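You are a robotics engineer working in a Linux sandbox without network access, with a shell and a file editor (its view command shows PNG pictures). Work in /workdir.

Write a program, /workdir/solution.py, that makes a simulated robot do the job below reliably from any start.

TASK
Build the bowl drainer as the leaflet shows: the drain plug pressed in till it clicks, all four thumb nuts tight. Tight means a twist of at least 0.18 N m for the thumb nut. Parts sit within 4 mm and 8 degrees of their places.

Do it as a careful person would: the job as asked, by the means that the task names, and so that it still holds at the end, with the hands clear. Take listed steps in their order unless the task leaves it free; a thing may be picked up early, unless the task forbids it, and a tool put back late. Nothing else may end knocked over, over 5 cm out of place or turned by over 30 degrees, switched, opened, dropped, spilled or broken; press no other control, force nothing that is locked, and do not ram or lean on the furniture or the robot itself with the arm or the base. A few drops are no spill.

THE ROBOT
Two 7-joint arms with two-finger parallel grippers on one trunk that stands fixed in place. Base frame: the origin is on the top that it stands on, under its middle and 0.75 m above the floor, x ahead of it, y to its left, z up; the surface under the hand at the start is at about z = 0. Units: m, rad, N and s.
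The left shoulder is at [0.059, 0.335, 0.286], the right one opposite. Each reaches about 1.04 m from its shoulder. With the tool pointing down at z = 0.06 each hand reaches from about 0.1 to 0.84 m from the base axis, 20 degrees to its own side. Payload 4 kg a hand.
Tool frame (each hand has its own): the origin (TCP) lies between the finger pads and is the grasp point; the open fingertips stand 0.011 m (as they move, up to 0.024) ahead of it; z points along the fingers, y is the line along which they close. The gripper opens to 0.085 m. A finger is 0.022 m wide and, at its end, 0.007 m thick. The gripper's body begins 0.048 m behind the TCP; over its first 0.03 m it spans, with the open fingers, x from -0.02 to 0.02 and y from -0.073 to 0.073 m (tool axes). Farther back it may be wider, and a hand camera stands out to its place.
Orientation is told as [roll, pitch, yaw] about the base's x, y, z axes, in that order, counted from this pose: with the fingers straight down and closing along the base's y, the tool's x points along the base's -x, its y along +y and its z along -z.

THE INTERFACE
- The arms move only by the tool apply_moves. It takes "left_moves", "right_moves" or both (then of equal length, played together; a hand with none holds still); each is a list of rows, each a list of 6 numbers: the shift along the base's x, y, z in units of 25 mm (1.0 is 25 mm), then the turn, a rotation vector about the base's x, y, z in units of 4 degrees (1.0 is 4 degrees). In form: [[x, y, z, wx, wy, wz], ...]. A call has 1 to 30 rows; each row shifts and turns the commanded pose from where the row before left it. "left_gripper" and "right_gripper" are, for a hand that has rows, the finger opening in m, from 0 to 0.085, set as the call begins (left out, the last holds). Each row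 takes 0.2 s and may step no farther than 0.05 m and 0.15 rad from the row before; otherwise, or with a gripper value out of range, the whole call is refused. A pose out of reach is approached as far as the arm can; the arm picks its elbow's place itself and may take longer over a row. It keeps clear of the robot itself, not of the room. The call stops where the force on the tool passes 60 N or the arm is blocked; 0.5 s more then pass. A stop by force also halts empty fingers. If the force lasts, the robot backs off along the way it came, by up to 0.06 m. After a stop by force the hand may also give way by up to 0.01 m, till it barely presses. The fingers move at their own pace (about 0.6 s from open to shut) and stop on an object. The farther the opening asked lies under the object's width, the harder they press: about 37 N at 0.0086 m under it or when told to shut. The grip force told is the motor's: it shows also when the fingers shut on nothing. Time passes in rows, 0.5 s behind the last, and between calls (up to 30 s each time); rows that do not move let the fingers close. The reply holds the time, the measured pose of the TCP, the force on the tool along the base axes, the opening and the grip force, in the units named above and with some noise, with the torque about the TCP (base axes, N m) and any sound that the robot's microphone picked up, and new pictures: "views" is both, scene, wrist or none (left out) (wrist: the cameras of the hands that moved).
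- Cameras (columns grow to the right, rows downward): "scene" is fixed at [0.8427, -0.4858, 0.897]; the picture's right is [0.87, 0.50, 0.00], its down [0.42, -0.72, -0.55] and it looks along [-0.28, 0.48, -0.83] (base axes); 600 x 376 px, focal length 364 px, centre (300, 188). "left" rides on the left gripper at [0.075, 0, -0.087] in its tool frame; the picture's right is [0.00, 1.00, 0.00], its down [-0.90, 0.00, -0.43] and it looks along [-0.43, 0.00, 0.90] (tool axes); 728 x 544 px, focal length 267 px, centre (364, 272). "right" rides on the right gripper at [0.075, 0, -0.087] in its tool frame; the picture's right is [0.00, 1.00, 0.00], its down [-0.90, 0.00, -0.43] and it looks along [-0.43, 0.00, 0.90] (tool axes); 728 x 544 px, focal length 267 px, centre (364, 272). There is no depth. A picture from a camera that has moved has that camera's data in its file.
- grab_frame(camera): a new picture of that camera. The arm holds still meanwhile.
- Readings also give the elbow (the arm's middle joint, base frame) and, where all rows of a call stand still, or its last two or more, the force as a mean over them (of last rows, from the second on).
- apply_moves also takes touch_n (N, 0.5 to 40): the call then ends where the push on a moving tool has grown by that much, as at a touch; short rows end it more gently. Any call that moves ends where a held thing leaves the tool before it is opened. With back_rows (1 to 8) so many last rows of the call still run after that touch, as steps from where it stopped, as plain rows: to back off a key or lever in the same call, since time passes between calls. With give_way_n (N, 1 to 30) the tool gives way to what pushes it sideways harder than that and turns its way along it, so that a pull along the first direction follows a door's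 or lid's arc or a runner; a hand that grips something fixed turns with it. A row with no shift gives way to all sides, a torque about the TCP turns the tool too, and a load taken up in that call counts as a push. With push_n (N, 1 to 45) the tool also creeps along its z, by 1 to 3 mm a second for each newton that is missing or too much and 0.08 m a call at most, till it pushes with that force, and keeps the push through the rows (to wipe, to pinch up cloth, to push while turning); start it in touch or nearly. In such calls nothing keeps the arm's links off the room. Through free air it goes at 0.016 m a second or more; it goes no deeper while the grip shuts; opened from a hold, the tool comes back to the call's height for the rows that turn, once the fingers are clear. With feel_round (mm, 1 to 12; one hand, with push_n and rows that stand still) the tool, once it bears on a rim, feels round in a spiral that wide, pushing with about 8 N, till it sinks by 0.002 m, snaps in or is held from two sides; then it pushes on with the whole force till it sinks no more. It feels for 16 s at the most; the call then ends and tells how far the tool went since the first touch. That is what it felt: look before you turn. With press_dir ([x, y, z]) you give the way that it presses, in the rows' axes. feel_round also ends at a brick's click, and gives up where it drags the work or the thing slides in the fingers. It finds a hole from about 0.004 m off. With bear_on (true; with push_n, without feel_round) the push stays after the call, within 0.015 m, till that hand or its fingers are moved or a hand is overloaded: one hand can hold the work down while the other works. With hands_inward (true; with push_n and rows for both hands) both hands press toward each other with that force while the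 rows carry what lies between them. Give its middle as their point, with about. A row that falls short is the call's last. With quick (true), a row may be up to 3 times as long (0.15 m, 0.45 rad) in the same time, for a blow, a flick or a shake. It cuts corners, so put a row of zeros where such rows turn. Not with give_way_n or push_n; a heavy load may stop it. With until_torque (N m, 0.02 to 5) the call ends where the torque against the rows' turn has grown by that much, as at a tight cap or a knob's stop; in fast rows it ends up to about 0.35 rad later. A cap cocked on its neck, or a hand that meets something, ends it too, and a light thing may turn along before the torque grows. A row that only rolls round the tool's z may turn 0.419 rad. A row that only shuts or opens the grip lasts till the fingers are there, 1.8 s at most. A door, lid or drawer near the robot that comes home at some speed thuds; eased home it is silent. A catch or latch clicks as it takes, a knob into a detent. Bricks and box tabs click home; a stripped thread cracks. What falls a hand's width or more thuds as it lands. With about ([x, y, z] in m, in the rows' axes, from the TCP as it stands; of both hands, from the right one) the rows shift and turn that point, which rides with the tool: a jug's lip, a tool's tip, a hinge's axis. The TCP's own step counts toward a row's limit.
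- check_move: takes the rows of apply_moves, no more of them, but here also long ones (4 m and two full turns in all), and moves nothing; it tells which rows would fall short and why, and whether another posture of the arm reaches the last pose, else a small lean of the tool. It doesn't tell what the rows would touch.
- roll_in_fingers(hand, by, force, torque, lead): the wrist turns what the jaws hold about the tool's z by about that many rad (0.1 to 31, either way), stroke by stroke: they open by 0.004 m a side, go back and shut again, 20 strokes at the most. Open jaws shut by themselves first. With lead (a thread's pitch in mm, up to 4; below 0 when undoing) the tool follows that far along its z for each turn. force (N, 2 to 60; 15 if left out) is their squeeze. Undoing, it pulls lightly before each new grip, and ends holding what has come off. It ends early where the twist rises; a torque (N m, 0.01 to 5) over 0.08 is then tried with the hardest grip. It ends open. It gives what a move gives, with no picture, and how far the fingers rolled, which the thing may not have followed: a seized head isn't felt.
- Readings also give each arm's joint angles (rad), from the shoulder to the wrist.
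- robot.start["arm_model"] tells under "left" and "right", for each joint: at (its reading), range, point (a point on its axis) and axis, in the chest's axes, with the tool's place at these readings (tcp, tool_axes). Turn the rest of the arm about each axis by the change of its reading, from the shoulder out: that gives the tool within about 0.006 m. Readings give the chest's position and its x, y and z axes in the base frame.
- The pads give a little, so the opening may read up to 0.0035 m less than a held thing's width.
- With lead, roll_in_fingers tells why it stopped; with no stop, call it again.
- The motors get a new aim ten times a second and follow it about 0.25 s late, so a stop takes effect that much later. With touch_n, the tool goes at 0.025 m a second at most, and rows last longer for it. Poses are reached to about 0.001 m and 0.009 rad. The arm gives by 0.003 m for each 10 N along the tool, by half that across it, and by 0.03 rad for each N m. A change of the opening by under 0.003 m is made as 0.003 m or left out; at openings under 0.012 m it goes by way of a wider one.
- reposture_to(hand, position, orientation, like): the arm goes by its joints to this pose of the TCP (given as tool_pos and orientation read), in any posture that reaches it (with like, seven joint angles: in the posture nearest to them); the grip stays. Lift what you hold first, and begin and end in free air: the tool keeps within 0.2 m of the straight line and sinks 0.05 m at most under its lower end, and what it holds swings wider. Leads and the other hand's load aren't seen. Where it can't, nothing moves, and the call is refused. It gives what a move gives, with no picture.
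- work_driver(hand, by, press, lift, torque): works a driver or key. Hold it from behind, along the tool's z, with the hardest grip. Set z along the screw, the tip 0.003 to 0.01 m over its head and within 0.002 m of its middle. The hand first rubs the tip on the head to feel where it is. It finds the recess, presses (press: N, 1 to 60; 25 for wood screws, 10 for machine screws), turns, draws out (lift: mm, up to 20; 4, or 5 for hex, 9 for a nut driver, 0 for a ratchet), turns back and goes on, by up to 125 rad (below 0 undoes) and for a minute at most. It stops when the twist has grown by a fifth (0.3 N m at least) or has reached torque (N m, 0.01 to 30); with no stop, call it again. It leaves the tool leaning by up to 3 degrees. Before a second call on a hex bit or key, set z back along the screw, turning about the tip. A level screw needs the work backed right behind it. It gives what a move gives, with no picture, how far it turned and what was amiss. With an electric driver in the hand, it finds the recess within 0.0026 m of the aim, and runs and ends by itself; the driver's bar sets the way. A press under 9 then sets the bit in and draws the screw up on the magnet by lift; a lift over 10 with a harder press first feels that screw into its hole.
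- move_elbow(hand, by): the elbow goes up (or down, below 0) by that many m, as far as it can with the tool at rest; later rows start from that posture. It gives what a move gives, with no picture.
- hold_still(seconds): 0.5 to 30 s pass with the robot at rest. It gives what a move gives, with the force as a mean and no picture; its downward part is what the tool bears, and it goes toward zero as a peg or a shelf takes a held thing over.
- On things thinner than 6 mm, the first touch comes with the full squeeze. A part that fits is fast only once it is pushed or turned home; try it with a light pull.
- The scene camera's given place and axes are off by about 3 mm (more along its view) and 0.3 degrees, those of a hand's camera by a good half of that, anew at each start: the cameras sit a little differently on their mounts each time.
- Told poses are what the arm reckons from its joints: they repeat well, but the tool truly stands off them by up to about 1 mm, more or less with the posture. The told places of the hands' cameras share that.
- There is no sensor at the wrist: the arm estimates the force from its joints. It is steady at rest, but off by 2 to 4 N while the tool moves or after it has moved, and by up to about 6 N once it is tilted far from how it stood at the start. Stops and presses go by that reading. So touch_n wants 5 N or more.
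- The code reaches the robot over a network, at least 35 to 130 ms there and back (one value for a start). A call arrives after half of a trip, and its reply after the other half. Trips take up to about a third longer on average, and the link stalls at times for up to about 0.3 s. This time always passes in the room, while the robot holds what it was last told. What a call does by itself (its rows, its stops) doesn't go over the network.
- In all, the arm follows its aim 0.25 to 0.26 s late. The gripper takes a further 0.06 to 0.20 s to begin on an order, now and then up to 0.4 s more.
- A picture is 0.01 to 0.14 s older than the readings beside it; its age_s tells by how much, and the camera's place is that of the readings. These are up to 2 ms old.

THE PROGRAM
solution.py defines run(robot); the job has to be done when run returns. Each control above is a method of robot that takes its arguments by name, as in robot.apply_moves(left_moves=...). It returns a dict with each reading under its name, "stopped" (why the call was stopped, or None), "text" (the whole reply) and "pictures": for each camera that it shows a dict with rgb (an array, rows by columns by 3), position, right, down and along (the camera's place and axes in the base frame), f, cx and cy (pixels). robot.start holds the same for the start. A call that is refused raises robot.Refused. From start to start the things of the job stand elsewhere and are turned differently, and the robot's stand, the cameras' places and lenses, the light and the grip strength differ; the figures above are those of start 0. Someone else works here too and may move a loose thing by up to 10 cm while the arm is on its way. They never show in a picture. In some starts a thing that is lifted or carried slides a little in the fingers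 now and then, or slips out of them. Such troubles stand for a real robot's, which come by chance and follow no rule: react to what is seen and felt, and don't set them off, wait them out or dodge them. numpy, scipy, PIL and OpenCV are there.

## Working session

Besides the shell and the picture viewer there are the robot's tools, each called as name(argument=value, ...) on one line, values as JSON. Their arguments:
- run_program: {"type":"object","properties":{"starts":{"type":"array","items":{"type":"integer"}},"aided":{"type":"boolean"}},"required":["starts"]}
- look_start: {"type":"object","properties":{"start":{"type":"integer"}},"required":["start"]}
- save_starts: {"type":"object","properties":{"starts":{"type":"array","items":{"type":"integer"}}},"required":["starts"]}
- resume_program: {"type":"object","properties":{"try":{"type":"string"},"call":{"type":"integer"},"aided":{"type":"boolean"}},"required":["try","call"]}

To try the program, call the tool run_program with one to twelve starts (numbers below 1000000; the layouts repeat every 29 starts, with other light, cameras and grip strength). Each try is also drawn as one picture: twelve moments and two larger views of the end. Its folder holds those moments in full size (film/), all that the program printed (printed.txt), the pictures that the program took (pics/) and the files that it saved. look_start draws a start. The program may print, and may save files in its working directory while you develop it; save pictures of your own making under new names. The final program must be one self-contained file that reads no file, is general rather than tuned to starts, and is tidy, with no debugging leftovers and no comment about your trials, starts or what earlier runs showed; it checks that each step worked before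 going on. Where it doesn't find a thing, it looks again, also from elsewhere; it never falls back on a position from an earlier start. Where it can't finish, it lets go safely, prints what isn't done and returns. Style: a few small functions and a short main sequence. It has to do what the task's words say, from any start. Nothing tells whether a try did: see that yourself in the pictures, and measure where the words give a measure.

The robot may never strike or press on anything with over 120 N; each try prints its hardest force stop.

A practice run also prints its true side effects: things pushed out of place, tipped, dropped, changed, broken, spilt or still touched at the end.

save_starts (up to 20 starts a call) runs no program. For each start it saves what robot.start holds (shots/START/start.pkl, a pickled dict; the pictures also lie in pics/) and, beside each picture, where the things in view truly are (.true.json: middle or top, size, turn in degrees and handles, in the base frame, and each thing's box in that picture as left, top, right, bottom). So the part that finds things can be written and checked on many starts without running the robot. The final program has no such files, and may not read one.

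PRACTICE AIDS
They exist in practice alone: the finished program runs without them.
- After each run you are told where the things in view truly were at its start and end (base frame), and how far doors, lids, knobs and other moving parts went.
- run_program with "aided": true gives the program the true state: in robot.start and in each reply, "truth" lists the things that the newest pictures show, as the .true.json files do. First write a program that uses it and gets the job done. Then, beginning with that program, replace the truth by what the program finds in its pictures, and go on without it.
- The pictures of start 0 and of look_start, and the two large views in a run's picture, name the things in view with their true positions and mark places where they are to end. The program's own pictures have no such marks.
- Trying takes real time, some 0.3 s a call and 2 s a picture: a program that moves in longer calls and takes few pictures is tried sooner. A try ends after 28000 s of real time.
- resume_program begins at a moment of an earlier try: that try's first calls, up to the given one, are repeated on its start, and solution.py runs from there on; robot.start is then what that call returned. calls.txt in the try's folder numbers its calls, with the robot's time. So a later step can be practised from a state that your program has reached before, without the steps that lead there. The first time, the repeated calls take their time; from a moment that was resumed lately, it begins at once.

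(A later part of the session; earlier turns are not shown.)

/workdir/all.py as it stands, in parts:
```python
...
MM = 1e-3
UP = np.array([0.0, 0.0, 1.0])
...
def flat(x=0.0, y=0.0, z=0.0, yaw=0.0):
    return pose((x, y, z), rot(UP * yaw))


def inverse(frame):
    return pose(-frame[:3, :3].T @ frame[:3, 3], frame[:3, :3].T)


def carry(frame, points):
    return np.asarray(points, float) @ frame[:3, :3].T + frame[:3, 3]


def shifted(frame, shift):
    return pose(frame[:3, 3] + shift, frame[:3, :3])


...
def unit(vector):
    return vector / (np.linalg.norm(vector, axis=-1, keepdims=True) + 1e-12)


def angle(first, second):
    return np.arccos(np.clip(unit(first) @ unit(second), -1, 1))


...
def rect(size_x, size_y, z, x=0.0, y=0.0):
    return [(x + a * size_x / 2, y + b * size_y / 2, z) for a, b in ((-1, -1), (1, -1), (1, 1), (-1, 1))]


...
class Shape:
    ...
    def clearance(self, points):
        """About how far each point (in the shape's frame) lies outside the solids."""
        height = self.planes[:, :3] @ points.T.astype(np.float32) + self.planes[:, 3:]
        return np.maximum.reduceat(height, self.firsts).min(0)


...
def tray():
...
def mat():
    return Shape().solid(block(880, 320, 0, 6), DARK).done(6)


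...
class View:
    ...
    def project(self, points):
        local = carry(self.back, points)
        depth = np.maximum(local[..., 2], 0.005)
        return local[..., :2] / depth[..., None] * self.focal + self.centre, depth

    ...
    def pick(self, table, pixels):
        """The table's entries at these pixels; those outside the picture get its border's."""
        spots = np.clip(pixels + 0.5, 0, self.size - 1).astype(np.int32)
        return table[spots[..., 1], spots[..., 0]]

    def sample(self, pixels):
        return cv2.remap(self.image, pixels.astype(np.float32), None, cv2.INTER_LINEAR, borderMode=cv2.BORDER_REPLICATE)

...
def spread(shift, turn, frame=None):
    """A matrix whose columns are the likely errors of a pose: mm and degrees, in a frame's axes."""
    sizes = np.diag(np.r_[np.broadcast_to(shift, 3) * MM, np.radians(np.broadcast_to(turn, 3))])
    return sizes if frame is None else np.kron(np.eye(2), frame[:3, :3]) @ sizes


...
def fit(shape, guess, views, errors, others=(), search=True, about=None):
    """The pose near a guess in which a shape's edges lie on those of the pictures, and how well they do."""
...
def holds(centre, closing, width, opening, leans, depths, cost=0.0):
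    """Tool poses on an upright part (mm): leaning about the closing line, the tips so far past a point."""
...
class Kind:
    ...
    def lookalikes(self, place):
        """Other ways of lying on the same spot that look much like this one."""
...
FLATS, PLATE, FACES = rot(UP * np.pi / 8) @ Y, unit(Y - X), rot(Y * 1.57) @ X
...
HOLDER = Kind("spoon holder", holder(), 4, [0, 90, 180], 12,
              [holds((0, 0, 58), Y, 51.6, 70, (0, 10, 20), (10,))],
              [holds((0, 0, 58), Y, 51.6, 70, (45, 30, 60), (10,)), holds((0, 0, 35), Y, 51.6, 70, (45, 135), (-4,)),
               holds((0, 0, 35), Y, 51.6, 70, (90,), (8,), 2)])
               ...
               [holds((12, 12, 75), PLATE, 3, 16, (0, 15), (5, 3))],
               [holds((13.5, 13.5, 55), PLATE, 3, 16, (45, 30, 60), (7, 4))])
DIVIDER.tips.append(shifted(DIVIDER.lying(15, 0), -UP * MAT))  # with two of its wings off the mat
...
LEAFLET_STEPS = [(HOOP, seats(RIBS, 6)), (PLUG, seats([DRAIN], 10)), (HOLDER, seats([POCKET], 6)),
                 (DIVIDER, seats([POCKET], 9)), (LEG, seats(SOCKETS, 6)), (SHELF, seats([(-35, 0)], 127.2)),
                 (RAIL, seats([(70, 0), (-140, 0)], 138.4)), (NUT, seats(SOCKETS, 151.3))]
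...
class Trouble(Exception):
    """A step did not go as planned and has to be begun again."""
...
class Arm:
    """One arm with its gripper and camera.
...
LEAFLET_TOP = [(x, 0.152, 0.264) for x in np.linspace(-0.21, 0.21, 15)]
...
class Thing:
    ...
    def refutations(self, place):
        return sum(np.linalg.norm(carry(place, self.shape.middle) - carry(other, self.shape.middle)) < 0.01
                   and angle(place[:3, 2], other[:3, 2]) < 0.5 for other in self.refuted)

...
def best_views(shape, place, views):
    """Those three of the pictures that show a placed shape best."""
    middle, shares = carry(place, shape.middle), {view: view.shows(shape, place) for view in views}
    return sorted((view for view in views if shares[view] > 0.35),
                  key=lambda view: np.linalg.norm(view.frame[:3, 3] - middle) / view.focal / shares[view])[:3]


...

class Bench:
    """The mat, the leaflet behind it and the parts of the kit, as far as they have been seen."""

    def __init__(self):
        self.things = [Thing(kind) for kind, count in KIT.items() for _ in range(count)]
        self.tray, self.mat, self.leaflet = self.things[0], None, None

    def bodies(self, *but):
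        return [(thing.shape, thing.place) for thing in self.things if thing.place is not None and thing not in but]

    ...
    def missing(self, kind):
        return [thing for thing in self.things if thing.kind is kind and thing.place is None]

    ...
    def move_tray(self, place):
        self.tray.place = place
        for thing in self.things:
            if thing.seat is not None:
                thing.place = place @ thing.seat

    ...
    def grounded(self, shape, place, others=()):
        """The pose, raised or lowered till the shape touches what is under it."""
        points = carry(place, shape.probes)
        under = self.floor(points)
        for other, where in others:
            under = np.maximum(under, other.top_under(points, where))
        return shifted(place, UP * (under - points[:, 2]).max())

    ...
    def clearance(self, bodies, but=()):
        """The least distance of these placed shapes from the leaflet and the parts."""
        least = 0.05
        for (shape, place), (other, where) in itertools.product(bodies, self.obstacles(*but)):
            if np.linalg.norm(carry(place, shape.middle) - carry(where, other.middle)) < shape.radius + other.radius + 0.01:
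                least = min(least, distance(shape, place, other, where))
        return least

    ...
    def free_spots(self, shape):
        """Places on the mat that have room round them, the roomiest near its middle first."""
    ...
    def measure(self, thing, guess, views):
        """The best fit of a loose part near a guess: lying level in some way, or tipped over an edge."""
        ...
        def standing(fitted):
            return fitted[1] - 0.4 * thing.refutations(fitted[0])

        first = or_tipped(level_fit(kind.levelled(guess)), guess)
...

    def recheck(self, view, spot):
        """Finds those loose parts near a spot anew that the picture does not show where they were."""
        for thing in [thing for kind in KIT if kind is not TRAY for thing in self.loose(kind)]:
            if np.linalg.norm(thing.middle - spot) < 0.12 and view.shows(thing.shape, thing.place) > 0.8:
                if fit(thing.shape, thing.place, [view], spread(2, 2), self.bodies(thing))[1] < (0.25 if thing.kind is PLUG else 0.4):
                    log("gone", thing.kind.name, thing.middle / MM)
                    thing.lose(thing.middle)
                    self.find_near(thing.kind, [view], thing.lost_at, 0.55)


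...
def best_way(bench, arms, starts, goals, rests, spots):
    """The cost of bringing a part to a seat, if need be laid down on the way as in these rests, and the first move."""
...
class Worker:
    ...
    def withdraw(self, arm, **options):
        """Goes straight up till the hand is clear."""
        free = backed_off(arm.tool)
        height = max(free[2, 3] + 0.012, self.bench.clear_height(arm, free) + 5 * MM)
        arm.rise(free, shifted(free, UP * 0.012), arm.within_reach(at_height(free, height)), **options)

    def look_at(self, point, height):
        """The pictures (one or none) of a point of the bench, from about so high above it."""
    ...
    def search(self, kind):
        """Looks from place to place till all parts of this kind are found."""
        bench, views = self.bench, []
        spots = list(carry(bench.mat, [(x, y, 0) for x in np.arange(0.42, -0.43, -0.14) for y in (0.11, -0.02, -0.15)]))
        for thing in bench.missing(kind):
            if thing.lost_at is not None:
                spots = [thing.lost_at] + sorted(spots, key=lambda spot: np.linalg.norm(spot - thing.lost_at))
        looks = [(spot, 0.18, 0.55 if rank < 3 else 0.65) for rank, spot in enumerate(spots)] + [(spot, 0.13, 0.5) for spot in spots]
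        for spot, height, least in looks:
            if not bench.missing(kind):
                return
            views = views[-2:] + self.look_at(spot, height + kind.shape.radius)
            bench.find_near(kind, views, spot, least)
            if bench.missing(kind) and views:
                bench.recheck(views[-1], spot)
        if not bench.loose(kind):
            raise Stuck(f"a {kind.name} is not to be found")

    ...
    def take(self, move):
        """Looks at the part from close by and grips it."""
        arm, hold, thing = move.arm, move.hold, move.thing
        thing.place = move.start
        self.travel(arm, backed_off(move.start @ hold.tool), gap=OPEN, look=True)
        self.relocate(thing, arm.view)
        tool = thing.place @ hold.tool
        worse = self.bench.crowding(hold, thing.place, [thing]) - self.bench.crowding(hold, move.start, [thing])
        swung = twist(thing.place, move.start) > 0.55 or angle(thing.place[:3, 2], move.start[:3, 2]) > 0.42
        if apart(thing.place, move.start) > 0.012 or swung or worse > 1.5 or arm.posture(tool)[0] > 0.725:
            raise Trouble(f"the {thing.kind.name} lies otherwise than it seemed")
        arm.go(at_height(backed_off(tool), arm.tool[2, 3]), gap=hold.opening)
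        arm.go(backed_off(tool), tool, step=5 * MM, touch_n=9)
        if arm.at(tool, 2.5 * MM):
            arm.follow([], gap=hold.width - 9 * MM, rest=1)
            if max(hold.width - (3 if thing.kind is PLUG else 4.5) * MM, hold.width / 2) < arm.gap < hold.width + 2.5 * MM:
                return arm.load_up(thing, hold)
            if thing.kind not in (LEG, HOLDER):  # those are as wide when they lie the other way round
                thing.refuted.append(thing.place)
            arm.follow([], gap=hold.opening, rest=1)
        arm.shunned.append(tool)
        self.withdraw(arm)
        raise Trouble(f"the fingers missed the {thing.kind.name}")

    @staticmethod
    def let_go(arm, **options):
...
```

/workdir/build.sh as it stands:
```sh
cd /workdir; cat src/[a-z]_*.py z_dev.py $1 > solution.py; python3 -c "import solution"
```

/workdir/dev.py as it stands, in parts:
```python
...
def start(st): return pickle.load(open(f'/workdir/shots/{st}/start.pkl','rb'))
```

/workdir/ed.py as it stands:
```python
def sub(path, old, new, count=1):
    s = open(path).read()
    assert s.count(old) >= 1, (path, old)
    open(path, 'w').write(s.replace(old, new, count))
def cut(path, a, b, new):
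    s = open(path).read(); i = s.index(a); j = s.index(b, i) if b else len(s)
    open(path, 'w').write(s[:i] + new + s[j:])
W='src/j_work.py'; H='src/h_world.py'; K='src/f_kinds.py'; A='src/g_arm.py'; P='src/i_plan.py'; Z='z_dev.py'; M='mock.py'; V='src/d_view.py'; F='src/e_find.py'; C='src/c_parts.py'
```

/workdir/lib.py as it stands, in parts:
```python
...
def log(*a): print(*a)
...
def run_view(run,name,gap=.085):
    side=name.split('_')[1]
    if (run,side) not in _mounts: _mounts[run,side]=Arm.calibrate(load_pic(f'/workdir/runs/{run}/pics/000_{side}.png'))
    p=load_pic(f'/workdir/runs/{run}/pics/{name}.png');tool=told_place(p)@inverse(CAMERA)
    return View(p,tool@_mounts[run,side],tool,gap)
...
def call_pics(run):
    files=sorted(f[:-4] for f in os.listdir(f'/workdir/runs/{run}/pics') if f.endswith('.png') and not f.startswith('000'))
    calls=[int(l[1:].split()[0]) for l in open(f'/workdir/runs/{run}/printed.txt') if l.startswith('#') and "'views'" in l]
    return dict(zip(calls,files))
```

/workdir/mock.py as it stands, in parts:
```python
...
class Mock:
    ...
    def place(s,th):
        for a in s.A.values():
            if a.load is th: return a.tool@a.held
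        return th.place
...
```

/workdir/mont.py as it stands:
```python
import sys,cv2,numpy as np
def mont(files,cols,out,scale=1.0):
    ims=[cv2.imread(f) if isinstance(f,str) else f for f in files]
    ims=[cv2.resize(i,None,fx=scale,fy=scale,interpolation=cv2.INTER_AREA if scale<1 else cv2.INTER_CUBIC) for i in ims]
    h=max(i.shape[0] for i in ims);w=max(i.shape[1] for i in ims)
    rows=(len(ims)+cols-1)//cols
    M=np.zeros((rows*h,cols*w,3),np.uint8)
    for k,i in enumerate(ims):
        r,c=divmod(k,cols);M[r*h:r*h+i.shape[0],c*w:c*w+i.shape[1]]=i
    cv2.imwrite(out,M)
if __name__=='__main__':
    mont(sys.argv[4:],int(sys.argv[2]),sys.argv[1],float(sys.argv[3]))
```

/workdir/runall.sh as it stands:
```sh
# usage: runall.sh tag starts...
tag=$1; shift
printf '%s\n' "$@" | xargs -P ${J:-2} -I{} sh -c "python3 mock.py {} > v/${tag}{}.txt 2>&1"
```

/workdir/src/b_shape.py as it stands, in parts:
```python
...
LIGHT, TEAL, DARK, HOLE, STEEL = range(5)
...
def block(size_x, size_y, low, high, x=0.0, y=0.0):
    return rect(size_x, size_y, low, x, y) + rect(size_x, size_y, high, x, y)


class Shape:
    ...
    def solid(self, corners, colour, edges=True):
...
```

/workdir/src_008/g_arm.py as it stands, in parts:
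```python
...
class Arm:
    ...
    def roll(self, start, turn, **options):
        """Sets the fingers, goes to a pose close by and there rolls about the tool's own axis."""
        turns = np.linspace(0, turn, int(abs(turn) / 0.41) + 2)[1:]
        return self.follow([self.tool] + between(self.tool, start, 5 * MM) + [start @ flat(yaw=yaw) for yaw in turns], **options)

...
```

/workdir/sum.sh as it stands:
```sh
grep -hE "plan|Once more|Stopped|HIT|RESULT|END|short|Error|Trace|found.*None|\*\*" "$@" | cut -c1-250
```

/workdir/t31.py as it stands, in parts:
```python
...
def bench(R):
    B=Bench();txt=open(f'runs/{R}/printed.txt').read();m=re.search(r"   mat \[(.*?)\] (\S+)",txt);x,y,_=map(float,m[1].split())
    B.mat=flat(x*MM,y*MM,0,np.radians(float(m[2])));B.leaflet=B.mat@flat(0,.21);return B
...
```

```bash
cd /workdir; cat > t43.py <<'E'
from lib import *
import lib,types,time
lib.log=lambda *a:None
kind=eval(sys.argv[1]); rest=kind.rests[int(sys.argv[2])]
rng=np.random.default_rng(0); res=[]; t0=time.time()
for run,st in (('013_start13',13),('011_start2083',2083%29),('012_start2918',2918%29),('010_start49',20)):
    arms=[Arm(types.SimpleNamespace(start=start(st)),s) for s in ('left','right')]
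    b=Bench(); b.mat,b.leaflet,pl=pickle.load(open(f'v/{run}_b.pkl','rb'))
    for t,q in zip(b.things,pl): t.place=q
    for a in arms: a.ledge=carry(b.leaflet,LEAFLET_TOP)
    for k,ss in LEAFLET_STEPS:
        if k is kind: break
        for t,s in zip([t for t in b.things if t.kind is k],ss): t.seat=s
    b.move_tray(b.tray.place)
    mine=[t for t in b.things if t.kind is kind]
    for t in mine[1:]: b.things.remove(t)
    t=mine[0]; n=0
    while n<int(sys.argv[3]):
        t.place=None
        x,y=(rng.uniform(.17,.33),rng.uniform(-.12,.13)) if rng.random()<.7 else (rng.uniform(-.15,.2),rng.uniform(-.14,-.03))
        P=b.grounded(kind.shape,b.mat@flat(x*np.sign((inverse(b.mat)@pl[2])[0,3]),y,0,rng.uniform(0,6.28))@rest)
        if b.clearance([(kind.shape,P)])<1*MM: continue
        t.place=P; n+=1
        cost,move=best_way(b,arms,[(t,P)],[(s,b.tray.place@s) for s in dict(LEAFLET_STEPS)[kind]],[kind.rests[0],kind.halfway],b.free_spots(kind.shape)[:8])
        res.append(cost)
print(kind.name,np.round(res).tolist(),'inf',np.isinf(res).sum(),int(time.time()-t0))
E
timeout 500 python3 t43.py DIVIDER 1 6 & timeout 500 python3 t43.py HOOP 1 5; wait; grep -n "HOLDER\|holder" mock.py | head
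```

```text
22:    if kind is HOLDER:Traceback (most recent call last):
  File "/workdir/t43.py", line 21, in <module>
    P=b.grounded(kind.shape,b.mat@flat(x*np.sign((inverse(b.mat)@pl[2])[0,3]),y,0,rng.uniform(0,6.28))@rest)
                                                  ~~~~~~~~~~~~~~^~~~~~
ValueError: matmul: Input operand 1 does not have enough dimensions (has 0, gufunc core with signature (n?,k),(k,m?)->(n?,m?) requires 1)
Traceback (most recent call last):
  File "/workdir/t43.py", line 21, in <module>
    P=b.grounded(kind.shape,b.mat@flat(x*np.sign((inverse(b.mat)@pl[2])[0,3]),y,0,rng.uniform(0,6.28))@rest)
                                                  ~~~~~~~~~~~~~~^~~~~~
ValueError: matmul: Input operand 1 does not have enough dimensions (has 0, gufunc core with signature (n?,k),(k,m?)->(n?,m?) requires 1)
```

```bash
cd /workdir; sed -i 's/inverse(b.mat)@pl\[2\]/inverse(b.mat)@pl[3]/' t43.py; timeout 500 python3 t43.py DIVIDER 1 6 & timeout 500 python3 t43.py HOOP 1 5; wait; sed -n 15,50p mock.py
```

```text
cross divider [5.0, 7.0, 3.0, 3.0, 5.0, inf, 5.0, inf, 4.0, 4.0, 4.0, 5.0, 5.0, 5.0, 4.0, 4.0, 4.0, inf, inf, inf, 6.0, 6.0, 6.0, 5.0] inf 5 54
wire hoop [12.0, 7.0, 9.0, 9.0, 9.0, 8.0, 6.0, 8.0, 9.0, 8.0, 7.0, 9.0, 7.0, 7.0, 7.0, 13.0, 6.0, 10.0, 6.0, 8.0] inf 0 56
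        for a in(105,-105):
            for b in(64,-64): hole(7,0,11.3,a,b)
    if kind is RAIL:
        for b in(64,-64): hole(7.4,0,12.9,0,b)
    if kind is NUT:
        hole(6.4,0,16);sol=sol[1:]
        for k in range(8): x.solid([tuple(carry(flat(yaw=k*np.pi/4),(a,b,z))) for a,b in((0,0),(10.55,-4.37),(12.6,-.85),(12.6,.85),(10.55,4.37)) for z in(3.8,16)],TEAL)
    if kind is HOLDER:
        sol=[];x.solid(block(51,51,0,3),TEAL)
        for s in(-1,1): x.solid(block(51.6,2.9,0,69.5,0,s*24.35),TEAL).solid(block(2.9,51.6,0,69.5,s*24.35),TEAL)
    return sol+x.solids
SHEET=[(a,b,8) for a,b,_ in S().solid(block(420,300,-3,0,0,155),0).solids]+[S().solid(block(w,h,0,.2,a,b),0).solids[0][:2]+(7,) for a,b,w,h in DRAWINGS]
LOOK={k:look_solids(k) for k in KIT}
COL={LIGHT:(190,190,188),TEAL:(20,125,125),DARK:(38,38,42),HOLE:(25,25,28),STEEL:(150,150,160),9:(58,58,66),7:(130,135,140),8:(195,205,225)}
def render(frame,pic,bodies,rng):
    H,W=pic['rgb'].shape[:2];f=pic['f'];c=np.array([pic['cx'],pic['cy']])-.5
    zb=np.full((H,W),9,'f4');im=np.full((H,W,3),110,'f4');back=inverse(frame);sun=unit(np.array([.3,.5,.8]))
    for solids,T in bodies:
        M=back@T
        for planes,corners,col in solids:
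            P=carry(M,corners)
            if P[:,2].max()<.01: continue
            if P[:,2].min()<.01: u0,v0,u1,v1=0,0,W,H
            else:
                q=P[:,:2]/P[:,2:]*f+c;u0,v0=np.maximum(np.floor(q.min(0)).astype(int),0);u1,v1=np.minimum(np.ceil(q.max(0)).astype(int)+1,(W,H))
            if u1<=u0 or v1<=v0: continue
            n=(planes[:,:3]@M[:3,:3].T).astype('f4');d=(planes[:,3]-n@M[:3,3]).astype('f4')
            x=((np.arange(u0,u1)-c[0])/f).astype('f4')[None];y=((np.arange(v0,v1)-c[1])/f).astype('f4')[:,None]
            near=np.zeros((v1-v0,u1-u0),'f4');far=near+9;idx=np.zeros(near.shape,'u1')
            for k in range(len(n)):
                r=n[k,0]*x+(n[k,1]*y+n[k,2]);t=-d[k]/np.where(r==0,1e-9,r)
                m=(r<0)&(t>near);near[m]=t[m];idx[m]=k;far=np.where(r>0,np.minimum(far,t),far)
            hit=(near<far)&(near>0.005)&(near<zb[v0:v1,u0:u1]);zb[v0:v1,u0:u1][hit]=near[hit]
            nw=planes[:,:3]@T[:3,:3].T;sh=.62+.25*nw@sun+.15*nw[:,2]
            im[v0:v1,u0:u1][hit]=(sh[:,None]*np.array(COL[col]))[idx[hit]]
    return np.clip(cv2.GaussianBlur(im,(0,0),.7)+rng.normal(size=(H,W,1))*1.5,0,255).astype('u1')
```

```bash
cd /workdir; cat > e14.py <<'E'
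from ed import *
sub(K,'[holds((13.5, 13.5, 55), PLATE, 3, 16, (45, 30, 60), (7, 4))])','[holds((13.5, 13.5, 55), PLATE, 3, 16, (45, 30, 60), (7, 4)), holds((13.5, 13.5, 38), PLATE, 3, 16, (90, 70, 110), (5, 2), 1)])')
E
python3 e14.py; timeout 500 python3 t43.py DIVIDER 1 6 & cat > t44.py <<'E'
from lib import *
import lib
lib.log=lambda *a:None
def hollow(place,view):
    out=[]
    for z,side in ((69.5,1),(0,-1)):
        pts=carry(place,np.array([[np.linspace(a,b,6)[1:-1] for a,b in zip(rect(w,w,z),np.roll(rect(w,w,z),1,0))] for w in (48.7,36)]).reshape(2,-1,3)*MM)
        facing=side*place[:3,2]@unit(view.frame[:3,3]-pts[0].mean(0))
        px=view.project(pts)[0]; ok=view.pick(view.free,px).all(0)
        if facing>.15 and ok.sum()>4:
            g=np.log(view.sample(px)[...,1]+10)[:,ok]
            out.append((side,round(float(facing),2),int(ok.sum()),round(float((g[0]-g[1]).mean()),2),round(float(np.abs(g[0]-g[1]).mean()),2),round(float(np.linalg.norm(view.frame[:3,3]-pts[0].mean(0))),2)))
    return out
def best(v,c,rest,n):
    c=np.array(c)*MM
    return max((fit(HOLDER.shape,shifted(flat(c[0],c[1],0,y)@rest,UP*(c[2]-carry(rest,HOLDER.shape.middle)[2])),[v],spread((4,4,1),(1,1,8))) for y in np.arange(n)*np.pi/8),key=quality_of)
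for run,calls,c,rest,n in (('013_start27',(349,351,353,362,364),(431,171,41),2,4),('013_start13',(62,66,95,101),(507.6,180,41),0,4),('013_start13',(145,146,147,148,149,150,151,152,153),(378,182,32),1,16)):
    cp=call_pics(run)
    for k in calls:
        if k in cp:
            v=run_view(run,cp[k],.085 if k!=349 else .063);P,q=best(v,c,HOLDER.rests[rest],n); print(run,k,rest,round(q,2),hollow(P,v))
for run in ('010_start49','011_start1163','011_start2083','012_start2918','013_start27','010_start35','012_start1475'):
    c=[np.array(m[1].split(),float) for m in re.finditer(r'found spoon holder \[([^]]*)\]',open(f'runs/{run}/printed.txt').read())][0]
    names=sorted(f[:-4] for f in os.listdir(f'runs/{run}/pics') if f.endswith('.png'))[3:11]
    for v in best_views(HOLDER.shape,flat(*c[:2]*MM),[run_view(run,n) for n in names]):
        P,q=best(v,c,HOLDER.rests[0],4); print(run,round(q,2),hollow(P,v))
E
python3 t44.py; wait
```

```text
013_start27 349 2 0.9 [(-1, 0.99, 16, 0.02, 0.03, 0.16)]
013_start27 351 2 0.94 [(-1, 0.98, 16, 0.01, 0.02, 0.17)]
013_start27 353 2 0.89 [(-1, 0.99, 16, 0.03, 0.04, 0.15)]
013_start27 362 2 0.92 [(-1, 0.99, 16, -0.0, 0.03, 0.15)]
013_start27 364 2 0.82 [(-1, 0.87, 16, 0.01, 0.04, 0.15)]
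013_start13 62 0 0.9 [(1, 0.95, 16, 1.19, 1.19, 0.17)]
013_start13 66 0 0.86 [(1, 0.87, 16, 1.29, 1.29, 0.18)]
013_start13 95 0 0.91 [(1, 0.86, 16, 1.22, 1.22, 0.19)]
013_start13 101 0 0.84 [(1, 0.71, 13, 1.19, 1.19, 0.23)]
013_start13 146 1 0.17 [(-1, 0.7, 16, -0.01, 0.03, 0.24)]
013_start13 153 1 0.86 [(-1, 0.34, 16, -0.02, 0.08, 0.22)]
010_start49 0.92 [(1, 0.91, 16, 1.41, 1.41, 0.22)]
010_start49 0.89 [(1, 0.91, 16, 1.08, 1.08, 0.22)]
010_start49 0.82 [(1, 0.59, 16, 0.77, 0.77, 0.34)]
011_start1163 0.89 [(1, 0.87, 16, 1.36, 1.36, 0.23)]
011_start1163 0.94 [(1, 0.97, 15, 1.19, 1.19, 0.21)]
011_start1163 0.75 [(1, 0.63, 16, 0.83, 0.83, 0.32)]
011_start2083 0.58 [(1, 0.88, 16, 1.16, 1.16, 0.23)]
011_start2083 0.78 [(1, 0.49, 16, 0.81, 0.81, 0.39)]
011_start2083 0.56 [(1, 0.34, 9, 0.5, 0.5, 0.59)]
012_start2918 0.87 [(1, 0.87, 16, 0.94, 0.94, 0.23)]
012_start2918 0.83 [(1, 0.8, 16, 1.41, 1.41, 0.25)]
012_start2918 0.83 [(1, 0.75, 10, 1.36, 1.36, 0.28)]
013_start27 0.85 [(1, 0.94, 16, 1.17, 1.17, 0.22)]
013_start27 0.73 [(1, 0.74, 16, 1.37, 1.37, 0.28)]
013_start27 0.63 [(1, 0.48, 8, 0.78, 0.78, 0.41)]
010_start35 0.51 [(1, 0.84, 16, 0.68, 0.68, 0.23)]
010_start35 0.59 [(1, 0.58, 15, 0.37, 0.38, 0.34)]
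012_start1475 0.88 [(1, 0.86, 16, 1.15, 1.15, 0.23)]
012_start1475 0.87 [(1, 0.74, 16, 1.05, 1.05, 0.27)]
012_start1475 0.87 [(1, 0.89, 11, 1.31, 1.31, 0.23)]
cross divider [5.0, 7.0, 3.0, 3.0, 5.0, 9.0, 5.0, 9.0, 4.0, 4.0, 4.0, 5.0, 5.0, 5.0, 4.0, 4.0, 4.0, 10.0, 11.0, 10.0, 6.0, 6.0, 6.0, 5.0] inf 0 31
```

```bash
cd /workdir; cat > e15.py <<'E'
from ed import *
sub(H,'''class Bench:
''','''def open_top(place, views):
    """Above 0 where the pictures show the dark inside of a holder at its top end or none at its foot; below 0 for the reverse."""
    votes = []
    for view, (height, side) in itertools.product(views, ((69.5, 1), (0, -1))):
        corners = np.array([rect(width, width, height) for width in (32, 45, 48.7, 52)]) * MM
        points = carry(place, np.hstack(np.linspace(corners, np.roll(corners, 1, 1), 6)[1:-1]))
        pixels = view.project(points)[0]
        seen, teal = view.pick(view.free, pixels).all(0), np.log(np.maximum(view.sample(pixels) @ [-1, 1, 0], 0) + 5)
        if side * place[:3, 2] @ unit(view.frame[:3, 3] - points.mean((0, 1))) > 0.2 and seen.sum() > 4:
            votes.append(side * np.clip(np.median((teal[1:].max(0) - teal[0])[seen]) - 0.25, -0.15, 0.15))
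    return np.mean(votes or 0)


class Bench:
''')
sub(H,"            return fitted[1] - 0.4 * thing.refutations(fitted[0])\n","            return fitted[1] - 0.4 * thing.refutations(fitted[0]) + (kind is HOLDER and open_top(fitted[0], views + thing.views))\n")
sub(M,"        for s in(-1,1): x.solid(block(51.6,2.9,0,69.5,0,s*24.35),TEAL)","        x.solid(block(46,46,3,3.2),6)\n        for s in(-1,1): x.solid(block(45.8,.2,3,69.3,0,s*22.8),6).solid(block(.2,45.8,3,69.3,s*22.8),6)\n        for s in(-1,1): x.solid(block(51.6,2.9,0,69.5,0,s*24.35),TEAL)")
sub(M,"COL={","COL={6:(8,55,55),")
E
python3 e15.py; python3 - <<'E'
s=open('t44.py').read()
i=s.index('def hollow'); j=s.index('def best')
s=s[:i]+'''def hollow(place,view):
    raw=[]; clip=np.clip
    np.clip=lambda a,*r,**k:(raw.append(round(float(a)+.25,2)) if np.ndim(a)==0 and r==(-.15,.15) else None) or clip(a,*r,**k)
    o=open_top(place,[view])
    for d in ((2,0,0),(0,3,0),(-2,-2,0)): open_top(shifted(place,np.array(d)*MM),[view])
    np.clip=clip
    b=Bench(); b.mat=flat(.45,.1); t=b.missing(HOLDER)[0]
    P,q=b.measure(t,HOLDER.lookalikes(place)[0],[view])
    return round(o,2),raw,'flip->',round(q,2),np.degrees(angle(P[:3,2],place[:3,2])).round()
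'''+s[j:]
s=s.replace("('013_start13',(145,146,147,148,149,150,151,152,153),(378,182,32),1,16)","('013_start13',range(147,165),(378,182,32),1,16)")
open('t44.py','w').write(s)
E
grep -n "TEAL, LIGHT\|LIGHT, \|= range" src/b_shape.py | head -3; python3 t44.py | sed 's/np.float64//g'; awk '/===== upset spoon holder/,/DEV (STUCK|DONE) spoon/' runs/013_start27/printed.txt | grep -E "views|relocate|=====" | cut -c1-120 | head -14
```

```text
4:LIGHT, TEAL, DARK, HOLE, STEEL = range(5)
013_start27 349 2 0.9 ((0.15), [-0.01, -0.01, 0.0, -0.02], 'flip->', (0.74), (0.0))
013_start27 351 2 0.94 ((0.15), [0.0, -0.0, -0.0, -0.0], 'flip->', (0.78), (0.0))
013_start27 353 2 0.89 ((0.15), [0.02, 0.02, 0.01, 0.02], 'flip->', (0.73), (1.0))
013_start27 362 2 0.92 ((0.15), [0.0, -0.01, -0.0, 0.0], 'flip->', (0.76), (0.0))
013_start27 364 2 0.82 ((0.15), [0.02, 0.01, -0.01, -0.05], 'flip->', (0.69), (0.0))
013_start13 62 0 0.9 ((0.15), [1.16, 1.23, 0.72, 0.96], 'flip->', (0.89), (1.0))
013_start13 66 0 0.86 ((0.15), [1.13, 1.26, 1.09, 0.98], 'flip->', (0.86), (0.0))
013_start13 95 0 0.91 ((0.15), [0.8, 0.79, 0.45, 0.84], 'flip->', (0.9), (0.0))
013_start13 101 0 0.84 ((0.15), [0.91, 0.9, 0.98, 0.75], 'flip->', (0.85), (0.0))
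013_start13 153 1 0.86 ((0.15), [-0.0, -0.01, -0.02, -0.24], 'flip->', (0.82), (0.0))
013_start13 156 1 0.92 ((0.0), [], 'flip->', (0.85), (180.0))
013_start13 163 1 0.18 ((0.0), [], 'flip->', (0.16), (180.0))
010_start49 0.92 ((0.15), [1.28, 1.19, 0.87, 1.35], 'flip->', (0.92), (1.0))
010_start49 0.89 ((0.15), [0.57, 0.5, 0.39, 0.88], 'flip->', (0.89), (0.0))
010_start49 0.82 ((0.15), [0.47, 0.27, 0.37, 0.6], 'flip->', (0.82), (0.0))
011_start1163 0.89 ((0.15), [0.9, 0.99, 0.8, 0.8], 'flip->', (0.89), (1.0))
011_start1163 0.94 ((0.15), [1.19, 1.48, 1.32, 1.41], 'flip->', (0.94), (0.0))
011_start1163 0.75 ((0.15), [0.49, 0.33, 0.24, 0.79], 'flip->', (0.74), (0.0))
011_start2083 0.58 ((0.15), [0.59, 0.63, 0.48, 0.78], 'flip->', (0.74), (5.0))
011_start2083 0.78 ((0.15), [0.54, 0.23, 0.08, 0.83], 'flip->', (0.73), (1.0))
011_start2083 0.56 ((0.15), [0.44, 0.39, 0.07, 0.56], 'flip->', (0.71), (6.0))
012_start2918 0.87 ((0.15), [0.56, 0.51, 0.64, 0.55], 'flip->', (0.86), (0.0))
012_start2918 0.83 ((0.15), [1.26, 1.42, 1.15, 0.98], 'flip->', (0.83), (1.0))
012_start2918 0.83 ((0.15), [1.48, 1.09, 1.22, 1.54], 'flip->', (0.83), (0.0))
013_start27 0.85 ((0.15), [0.93, 1.03, 0.93, 0.92], 'flip->', (0.85), (1.0))
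013_start27 0.73 ((0.15), [0.97, 0.93, 0.9, 0.9], 'flip->', (0.73), (0.0))
013_start27 0.63 ((0.07), [0.32, 0.3, 0.22, 0.3], 'flip->', (0.61), (2.0))
010_start35 0.51 ((0.15), [0.52, 0.48, 0.32, 0.51], 'flip->', (0.39), (4.0))
010_start35 0.59 ((-0.15), [0.1, 0.19, 0.08, 0.07], 'flip->', (0.59), (179.0))
012_start1475 0.88 ((0.15), [0.73, 0.79, 0.54, 1.04], 'flip->', (0.88), (0.0))
012_start1475 0.87 ((0.15), [0.61, 0.55, 0.57, 0.8], 'flip->', (0.87), (0.0))
012_start1475 0.87 ((0.15), [1.44, 1.37, 1.48, 1.16], 'flip->', (0.87), (0.0))
===== upset spoon holder 0.0 6.056320676115139 real 1644 call 318
#326 t880.0 [0.0+8.6s] apply {'left_moves': 4, 'views': 'wrist'}   @ p[211, 190, 110] q[0.78, 0.73, -0.28, 1.96, 0.29, 1
   relocate spoon holder q0.61 d[-0.9 -0.1  0. ] r[ 0.  -0.   0.4] err [ 0.1  0.4 -0.6] tilt 0/0
#333 t893.5 [0.0+10.8s] apply {'left_moves': 3, 'views': 'wrist'}   @ p[277, 109, 58] q[0.22, 0.88, -0.19, 1.83, -0.37, 
#336 t897.8 [0.0+3.5s] apply {'left_moves': 6, 'views': 'wrist'}   @ p[278, 108, 113] q[0.21, 0.75, -0.22, 1.83, -0.36, 
===== upset spoon holder -1.0 5.525878096934243 real 1724 call 336
#339 t906.3 [0.0+9.8s] apply {'left_moves': 3, 'views': 'wrist'}   @ p[240, 95, 92] q[1.92, 0.66, 0.35, 2.35, 0.91, 0.68
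   relocate spoon holder q0.85 d[ 4.3 -0.6  0. ] r[ 0.  -0.   1.9] err [ 0.3  0.3 -0.2] tilt 90/90
#346 t923.9 [0.0+9.7s] apply {'left_moves': 3, 'views': 'wrist'}   @ p[429, 162, 65] q[1.04, 0.9, 0.26, 1.7, 0.49, 1.09,
#349 t929.3 [0.0+3.3s] apply {'left_moves': 7, 'views': 'wrist'}   @ p[429, 163, 116] q[1.06, 0.81, 0.28, 1.69, 0.49, 1.
===== recover spoon holder real 1787 call 349
#351 t933.2 [0.0+8.8s] apply {'left_moves': 3, 'views': 'wrist'}   @ p[412, 137, 150] q[0.45, 0.42, -0.06, 1.89, 0.04, 0
#353 t937.2 [0.0+2.5s] apply {'left_moves': 3, 'views': 'wrist'}   @ p[429, 163, 110] q[1.08, 0.82, 0.34, 1.69, 0.44, 1.
   relocate spoon holder q0.72 d[-0.5 -0.   0. ] r[-0. -0.  0.] err [-0.5  0.  -0.1] tilt 180/180
```

```bash
cd /workdir; cat > e16.py <<'E'
from ed import *
cut(H,'def open_top','class Bench:','''def open_top(place, views):
    """Above 0 where the pictures show a holder's dark inside at its top or a plain face at its foot; below 0 for the reverse."""
    votes = []
    for view, (height, side) in itertools.product(views, ((69.5, 1), (0, -1))):
        corners = np.array([rect(width, width, height) for width in (16, 34, 48)]) * MM
        points = carry(place, np.linspace(corners, np.roll(corners, 1, 1), 5, endpoint=False).reshape(5, -1, 3))
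        pixels = view.project(points)[0]
        shades = np.log(view.sample(pixels)[..., 1] + 10)[view.pick(view.free, pixels) > 0]
        if side * place[:3, 2] @ unit(view.frame[:3, 3] - points.mean((0, 1))) > 0.2 and len(shades) > 40:
            votes.append(side * np.clip(np.ptp(np.percentile(shades, (10, 85))) - 0.35, -0.15, 0.15))
    return np.mean(votes or 0)


''')
E
python3 e16.py; sed -i 's/float(a)+.25/float(a)+.35/' t44.py; python3 - <<'E'
s=open('t44.py').read()
s=s.replace("range(147,165),(378,182,32),1,16))","range(147,157),(378,182,32),1,16),('013_start27',(336,339),(270,104,32),1,16))")
open('t44.py','w').write(s)
E
python3 t44.py | sed 's/np.float64//g'
```

```text
013_start27 349 2 0.9 ((0.15), [0.09, 0.09, 0.09, 0.17], 'flip->', (0.74), (0.0))
013_start27 351 2 0.94 ((0.15), [0.03, 0.09, 0.07, 0.2], 'flip->', (0.78), (0.0))
013_start27 353 2 0.89 ((0.15), [0.09, 0.08, 0.08, 0.17], 'flip->', (0.73), (1.0))
013_start27 362 2 0.92 ((0.15), [0.06, 0.14, 0.11, 0.19], 'flip->', (0.76), (0.0))
013_start27 364 2 0.82 ((0.15), [0.07, 0.13, 0.14, 0.39], 'flip->', (0.69), (0.0))
013_start13 62 0 0.9 ((0.15), [1.75, 1.69, 1.68, 1.26], 'flip->', (0.89), (1.0))
013_start13 66 0 0.86 ((0.15), [1.7, 1.48, 1.56, 1.55], 'flip->', (0.86), (0.0))
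013_start13 95 0 0.91 ((0.15), [1.74, 1.8, 1.68, 1.27], 'flip->', (0.9), (0.0))
013_start13 101 0 0.84 ((0.15), [1.3, 1.23, 1.27, 0.57], 'flip->', (0.85), (0.0))
013_start13 153 1 0.86 ((-0.0), [0.35, 0.37, 0.3, 0.44], 'flip->', (0.82), (0.0))
013_start13 156 1 0.92 ((0.0), [], 'flip->', (0.85), (180.0))
013_start27 336 1 0.45 ((0.0), [], 'flip->', (0.43), (180.0))
013_start27 339 1 0.86 ((0.05), [0.3, 0.29, 0.45, 0.68], 'flip->', (0.86), (0.0))
010_start49 0.92 ((0.15), [1.99, 1.81, 1.97, 1.56], 'flip->', (0.92), (1.0))
010_start49 0.89 ((0.15), [1.75, 1.63, 1.7, 1.64], 'flip->', (0.89), (0.0))
010_start49 0.82 ((0.15), [0.9, 1.06, 0.98, 1.13], 'flip->', (0.82), (0.0))
011_start1163 0.89 ((0.15), [1.84, 1.69, 1.77, 1.78], 'flip->', (0.89), (1.0))
011_start1163 0.94 ((0.15), [1.61, 1.28, 1.32, 1.78], 'flip->', (0.94), (0.0))
011_start1163 0.75 ((0.15), [1.29, 1.14, 1.52, 1.31], 'flip->', (0.74), (0.0))
011_start2083 0.58 ((0.15), [1.88, 1.62, 1.83, 1.75], 'flip->', (0.74), (5.0))
011_start2083 0.78 ((0.15), [1.38, 1.27, 1.18, 1.33], 'flip->', (0.73), (1.0))
011_start2083 0.56 ((0.0), [], 'flip->', (0.71), (6.0))
012_start2918 0.87 ((0.15), [1.6, 1.43, 1.44, 1.39], 'flip->', (0.86), (0.0))
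012_start2918 0.83 ((0.15), [1.86, 1.78, 1.83, 1.43], 'flip->', (0.83), (1.0))
012_start2918 0.83 ((0.15), [1.63, 1.23, 1.63], 'flip->', (0.83), (0.0))
013_start27 0.85 ((0.15), [1.68, 1.58, 1.73, 1.48], 'flip->', (0.85), (1.0))
013_start27 0.73 ((0.15), [1.65, 1.52, 1.57, 1.39], 'flip->', (0.73), (0.0))
013_start27 0.63 ((0.0), [1.24], 'flip->', (0.61), (2.0))
010_start35 0.51 ((0.15), [1.73, 1.64, 1.97, 2.04], 'flip->', (0.39), (4.0))
010_start35 0.59 ((0.15), [1.11, 1.01, 1.1, 1.09], 'flip->', (0.6), (1.0))
012_start1475 0.88 ((0.15), [1.78, 1.59, 1.54, 1.59], 'flip->', (0.88), (0.0))
012_start1475 0.87 ((0.15), [1.55, 1.52, 1.66, 1.46], 'flip->', (0.87), (0.0))
012_start1475 0.87 ((0.15), [1.75, 1.7, 1.43, 1.18], 'flip->', (0.87), (0.0))
```

```bash
cd /workdir; cat > e17.py <<'E'
from ed import *
sub(H,"np.clip(np.ptp(np.percentile(shades, (10, 85))) - 0.35, -0.15, 0.15)","np.clip(np.ptp(np.percentile(shades, (10, 85))) / 2 - 0.29, -0.15, 0.15)")
sub(H,"def recheck(self, view, spot):","def recheck(self, view, spot, reach):")
sub(H,"np.linalg.norm(thing.middle - spot) < 0.12 and","np.linalg.norm(thing.middle - spot) < reach and")
sub(W,"bench.recheck(views[-1], spot)","bench.recheck(views[-1], spot, 0.12)")
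sub(W,'''        self.withdraw(arm)
        raise Trouble(f"the fingers missed''','''        self.withdraw(arm)
        for view in self.look_at(thing.middle, 0.24):
            self.bench.recheck(view, thing.middle, 0.18)
        raise Trouble(f"the fingers missed''')
E
python3 e17.py; grep -n "T\b.*environ\|'move'\|'drop'\|'slide'" mock.py | cut -c1-220; sh build.sh; T=drop,slide,move timeout 570 sh runall.sh r 15 5 2 8 2>&1 | tail -30;  for n in 15 5 2 8; do echo == $n; sh sum.sh v/r$n.txt | grep -vE "plan|HIT" | cut -c1-300; done
```

```text
140:        if 'move' in s.trouble and not a.load and speed>.01:
150:            if 'drop' in s.trouble and s.rng.random()<.5:
157:            if 'slide' in s.trouble:
== 15
** moved wire hoop [-36.8 -35.1   0. ]
Once more, as the wire hoop lies otherwise than it seemed.
Once more, as the wire hoop does not go in.
** dropped wire hoop [611.2  79.7  24.4] -0.2062509417917514
Once more, as the wire hoop slipped out of the fingers.
** moved side rail [-23.8  55.8   0. ]
** moved spoon holder [ 28.6 -28.9   0. ]
** moved cross divider [68.7 31.4  0. ]
Once more, as the fingers missed the wire hoop.
** moved thumb nut [44.3 27.4  0. ]
** moved drain plug [ 64.3 -70.7   0. ]
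Once more, as the drain plug lies otherwise than it seemed.
** moved rack leg [ 29.8 -40.5   0. ]
Once more, as the rack leg lies otherwise than it seemed.
** slid rack leg
** moved wire shelf [-32.7 -13.6   0. ]
Once more, as the wire shelf lies otherwise than it seemed.
** slid wire shelf
Once more, as the thumb nut lies otherwise than it seemed.
** slid thumb nut
** slid thumb nut
END real 203 in calls 64 calls 352 pics 99
RESULT 15 sim 1072 real 203 unseated ['thumb nut'] hits Counter({'load-thing': 18, 'load-thing(touch)': 11, 'hand-cross divider': 4, 'hand-cross divider(touch)': 1, 'dropped thumb nut 7': 1})
== 5
** moved wire hoop [-50.2 -17.3   0. ]
Once more, as the wire hoop lies otherwise than it seemed.
** slid wire hoop
** moved drain plug [ 15.  -71.3   6. ]
Once more, as the drain plug lies otherwise than it seemed.
** moved thumb nut [-2.7 45.1 -4. ]
** moved side rail [-17.6 -34.2   0. ]
** moved spoon holder [ 24.4 -77.3  -1.8]
** moved cross divider [55.1 23.7 -6. ]
Once more, as the spoon holder lies otherwise than it seemed.
Once more, as the cross divider lies otherwise than it seemed.
** dropped cross divider [440.9 193.5  28.6] 6.123233995736766e-17
Once more, as the cross divider slipped out of the fingers.
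** moved rack leg [  3.8 -40.9   0. ]
Once more, as the rack leg lies otherwise than it seemed.
** dropped rack leg [ 704.4 -287.3   12.6] 6.123233995736766e-17
Once more, as the rack leg slipped out of the fingers.
** moved wire shelf [66.9 26.8  0. ]
Once more, as the wire shelf lies otherwise than it seemed.
** dropped wire shelf [ 692.9 -227.2    5.5] 0.9989171113385241
Once more, as the wire shelf slipped out of the fingers.
Once more, as the side rail lies otherwise than it seemed.
Once more, as the side rail lies otherwise than it seemed.
** slid side rail
** slid thumb nut
** slid thumb nut
Once more, as the thumb nut lies otherwise than it seemed.
** slid thumb nut
END real 383 in calls 66 calls 355 pics 102
RESULT 5 sim 1165 real 383 unseated [] hits Counter({'load-thing': 9})
== 2
** moved wire hoop [-95.6  11.6  -6. ]
Once more, as the wire hoop lies otherwise than it seemed.
** moved thumb nut [-30.9   5.    0. ]
** slid wire hoop
** moved cross divider [-30.8 -60.9   0. ]
** moved side rail [-17.3 -58.    0. ]
** moved spoon holder [-25.    2.5   1.5]
Once more, as the spoon holder lies otherwise than it seemed.
Once more, as the cross divider is not where it was.
** moved rack leg [72.3  0.6  0. ]
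Once more, as the fingers missed the rack leg.
** moved wire shelf [-11.9  46.8   0. ]
Once more, as the wire shelf lies otherwise than it seemed.
** slid wire shelf
Once more, as the side rail lies otherwise than it seemed.
** slid side rail
Once more, as the thumb nut lies otherwise than it seemed.
** dropped thumb nut [564.9  52.9   6.1] 0.9999011175606172
Once more, as the thumb nut slipped out of the fingers.
** dropped thumb nut [628.9  49.8   6. ] 1.0
Once more, as the thumb nut slipped out of the fingers.
** dropped thumb nut [603.6 -45.4   6. ] 1.0
Once more, as the thumb nut slipped out of the fingers.
END real 296 in calls 54 calls 357 pics 95
RESULT 2 sim 1204 real 296 unseated [] hits Counter({'load-thing': 1, 'hand-cross divider': 1, 'hand-rack leg(touch)': 1})
== 8
#4 t13.3 [0.1+0.0s] apply {'right_moves': 30, 'right_gripper': 0.085}  row fell short 0.52 1.31 -3.55 
#5 t14.6 [0.0+0.0s] apply {'right_moves': 2, 'right_gripper': 0.085}  row fell short 0.51 1.28 -3.53 
   short d[-275.5   -2.2   57.8] r[  17.6  -14.7 -134. ] F [0 0 0] M [0 0 0] gap 85.0 j7 -3.05
** moved wire hoop [-12.9 -49.8   0. ]
Once more, as the fingers missed the wire hoop.
** moved drain plug [-27.5 -19.2   0. ]
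** slid wire hoop
Once more, as the wire hoop does not go in.
Once more, as the wire hoop lies otherwise than it seemed.
** slid wire hoop
** moved spoon holder [-27.3 -13.1   0. ]
** moved cross divider [  0.9 -41.1   0. ]
Once more, as the drain plug lies otherwise than it seemed.
** moved thumb nut [-40.8 -88.2   0. ]
Once more, as the spoon holder lies otherwise than it seemed.
** slid spoon holder
Once more, as the cross divider lies otherwise than it seemed.
** moved rack leg [ 25.  -52.5   0. ]
Once more, as the rack leg lies otherwise than it seemed.
** slid rack leg
Once more, as the rack leg does not go in.
Once more, as the rack leg lies otherwise than it seemed.
** dropped rack leg [ 848.9 -359.3   12.6] 6.123233995736766e-17
Once more, as the rack leg slipped out of the fingers.
** dropped rack leg [640.4 -76.2  12.6] 6.123233995736766e-17
Once more, as the rack leg slipped out of the fingers.
** moved wire shelf [57.8 -3.3  0. ]
Once more, as the wire shelf lies otherwise than it seemed.
** slid wire shelf
** moved side rail [42.9 21.  -5.3]
Once more, as the side rail lies otherwise than it seemed.
** slid side rail
```

```bash
cd /workdir; pkill -f mock.py; head -14 v/r8.txt | cut -c1-220; grep -n "" v/r15.txt | awk '/slid thumb nut/{c++} c>=1' | grep -E "slid|load q|lowered|felt|pressed|stroke|inspect|=====" | cut -c1-170 | head -44
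```

```text
#1 t6.6 [2.1+0.1s] apply {'left_moves': 30}   
#2 t10.4 [0.0+0.1s] apply {'left_moves': 16}   
#3 t11.4 [0.0+0.0s] apply {'left_moves': 2}   
#4 t13.3 [0.1+0.0s] apply {'right_moves': 30, 'right_gripper': 0.085}  row fell short 0.52 1.31 -3.55 
#5 t14.6 [0.0+0.0s] apply {'right_moves': 2, 'right_gripper': 0.085}  row fell short 0.51 1.28 -3.53 
   short d[-275.5   -2.2   57.8] r[  17.6  -14.7 -134. ] F [0 0 0] M [0 0 0] gap 85.0 j7 -3.05
#6 t15.6 [0.0+0.0s] apply {'right_moves': 2}   
#7 t19.6 [0.0+0.0s] repos {'hand': 'right'}   
#8 t21.9 [0.0+0.0s] apply {'right_moves': 6, 'right_gripper': 0.085}   
#9 t23.1 [0.0+0.6s] apply {'right_moves': 3, 'views': 'wrist'}   
#10 t26.0 [0.1+0.0s] apply {'right_moves': 9, 'right_gripper': 0.085}   
#11 t27.2 [0.0+0.3s] apply {'right_moves': 3, 'views': 'wrist'}   
#12 t29.7 [0.0+0.0s] apply {'right_moves': 7, 'right_gripper': 0.085}   
#13 t30.9 [0.0+0.3s] apply {'right_moves': 3, 'views': 'wrist'}   
600:** slid thumb nut
603:   load q0.75 d[1.7 0.  0.5] r[-0.  0. -0.] err [1.4 0.6 2.2] tilt 0/1
604:   load q0.94 d[-0.9 -0.   4. ] r[ 0.1 -0.6 -0.1] err [-0.9 -0.3 -1.3] tilt 1/1
608:   lowered d[0.  0.1 3.9] r[ 0. -0. -0.] F [0 0 0] M [0 0 0] gap 24.1 j7 -0.10
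610:   pressed d[0.  0.1 3.4] r[ 0. -0. -0.] F [0 0 0] M [0 0 0] gap 24.1 j7 -0.10
612:   stroke d[-0.2 -0.3  3.5] r[-0.7  0.3  0. ] F [0 0 0] M [0 0 0] gap 24.1 j7 -2.61
617:   stroke d[ 0.1  0.  -5. ] r[0. 0. 0.] F [0 0 0] M [0 0 0] gap 38.0 j7 -2.60
620:   inspect thumb nut q0.93 d[ 1.1  0.8 -1.8] r[ 0.5  0.4 -0.2] err [ 0.5  0.9 -1.4] tilt 1/0
621:===== thumb nut real 194 call 316
632:   load q0.89 d[-0.  -0.   0.2] r[0. 0. 0.] err [-0.3 -0.1 -0.5] tilt 0/0
633:   load q0.96 d[-1.4 -0.   2. ] r[ 0.1 -0.2  0. ] err [-1.5 -0.6 -2.3] tilt 0/0
637:   lowered d[0.  0.  4.7] r[-0. -0. -0.] F [0 0 0] M [0 0 0] gap 24.1 j7 0.37
639:   pressed d[0.  0.  4.2] r[-0. -0. -0.] F [0 0 0] M [0 0 0] gap 24.1 j7 0.37
641:   stroke d[-0.  -0.  -0.5] r[-0.   0.1  0. ] F [0 0 0] M [0 0 0] gap 24.1 j7 -2.23
646:   stroke d[-0. -0. -5.] r[0. 0. 0.] F [0 0 0] M [0 0 0] gap 38.0 j7 -2.23
649:   inspect thumb nut q0.90 d[ 0.8  1.  -1.9] r[-0.   0.1 -0.7] err [ 0.5  0.7 -1.4] tilt 0/0
650:===== thumb nut real 198 call 333
658:** slid thumb nut
661:   load q0.67 d[ 1.4 -0.1  0.6] r[ 0.2  0.2 -0.2] err [0.9 0.4 2.2] tilt 0/3
662:   load q0.92 d[-0.7 -0.   4.9] r[ 0.1  3.1 -0.3] err [-1.4 -0.5 -2.1] tilt 3/3
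665:   load q0.94 d[ 0. -0.  0.] r[ 0.  0. -0.] err [-1.5 -0.6 -2.1] tilt 0/0
666:   load q0.94 d[-0.3 -0.   0.4] r[ 0.1  0.1 -0. ] err [-1.8 -0.7 -2.5] tilt 0/0
671:   lowered d[-0.1  0.   5.5] r[ 0. -0.  0.] F [0 0 0] M [0 0 0] gap 24.2 j7 0.22
674:   pressed d[-0.1  0.   5.5] r[ 0. -0.  0.] F [0 0 0] M [0 0 0] gap 24.2 j7 0.22
693:   stroke d[-1.5 -2.   4.2] r[ 2.5 -1.7 -0. ] F [0 0 0] M [0 0 0] gap 24.2 j7 -2.34
698:   stroke d[ 0.  0. -5.] r[0. 0. 0.] F [0 0 0] M [0 0 0] gap 38.0 j7 -2.37
701:   inspect thumb nut q0.79 d[-0.3 -0.1 -1.4] r[ 3.8 -1.  -6.4] err [ 0.3  0.8 -1.5] tilt 4/6
```

```bash
cd /workdir; pkill -f mock.py; cp -r src src_bak_0405; sh build.sh; grep -c "_run\|ONLY" solution.py; tail -25 z_dev.py
```

```text
5
def _new_survey(self):
    _survey(self)
    print("   leaflet", (inverse(self.bench.mat) @ self.bench.leaflet)[:2, 3] / MM, np.degrees(heading(inverse(self.bench.mat) @ self.bench.leaflet)).round(1))
    print("   mat", self.bench.mat[:3, 3] / MM, np.degrees(heading(self.bench.mat)).round(1))
    for t in self.bench.things:
        print("   found", t.kind.name, None if t.place is None else t.middle / MM, "" if t.place is None else true_err(t.kind, t.place))
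    return True
Worker.survey = _new_survey
_fit_next = Worker.fit_next
def _new_fit_next(self, kind, seats):
    print("=====", kind.name, "real %.0f" % (time.time() - REC["t0"]), "call", self.robot.n)
    try: return _fit_next(self, kind, seats)
    except (Trouble, Stuck, self.robot.Refused): raise
    except SystemError: raise
    except Exception:
        print(traceback.format_exc())
        if type(self.robot.r).__name__ == "Mock": raise
        raise Trouble("DEV: error")
Worker.fit_next = _new_fit_next
_run = run
def run(robot):
    REC["t0"] = time.time(); spy = Spy(robot)
    try: _run(spy)
    except SystemError: print('DEV: out of time')
    finally: print("END real %.0f in calls %.0f calls %d pics %d" % (time.time() - REC["t0"], spy.real, spy.n, spy.pics))
```

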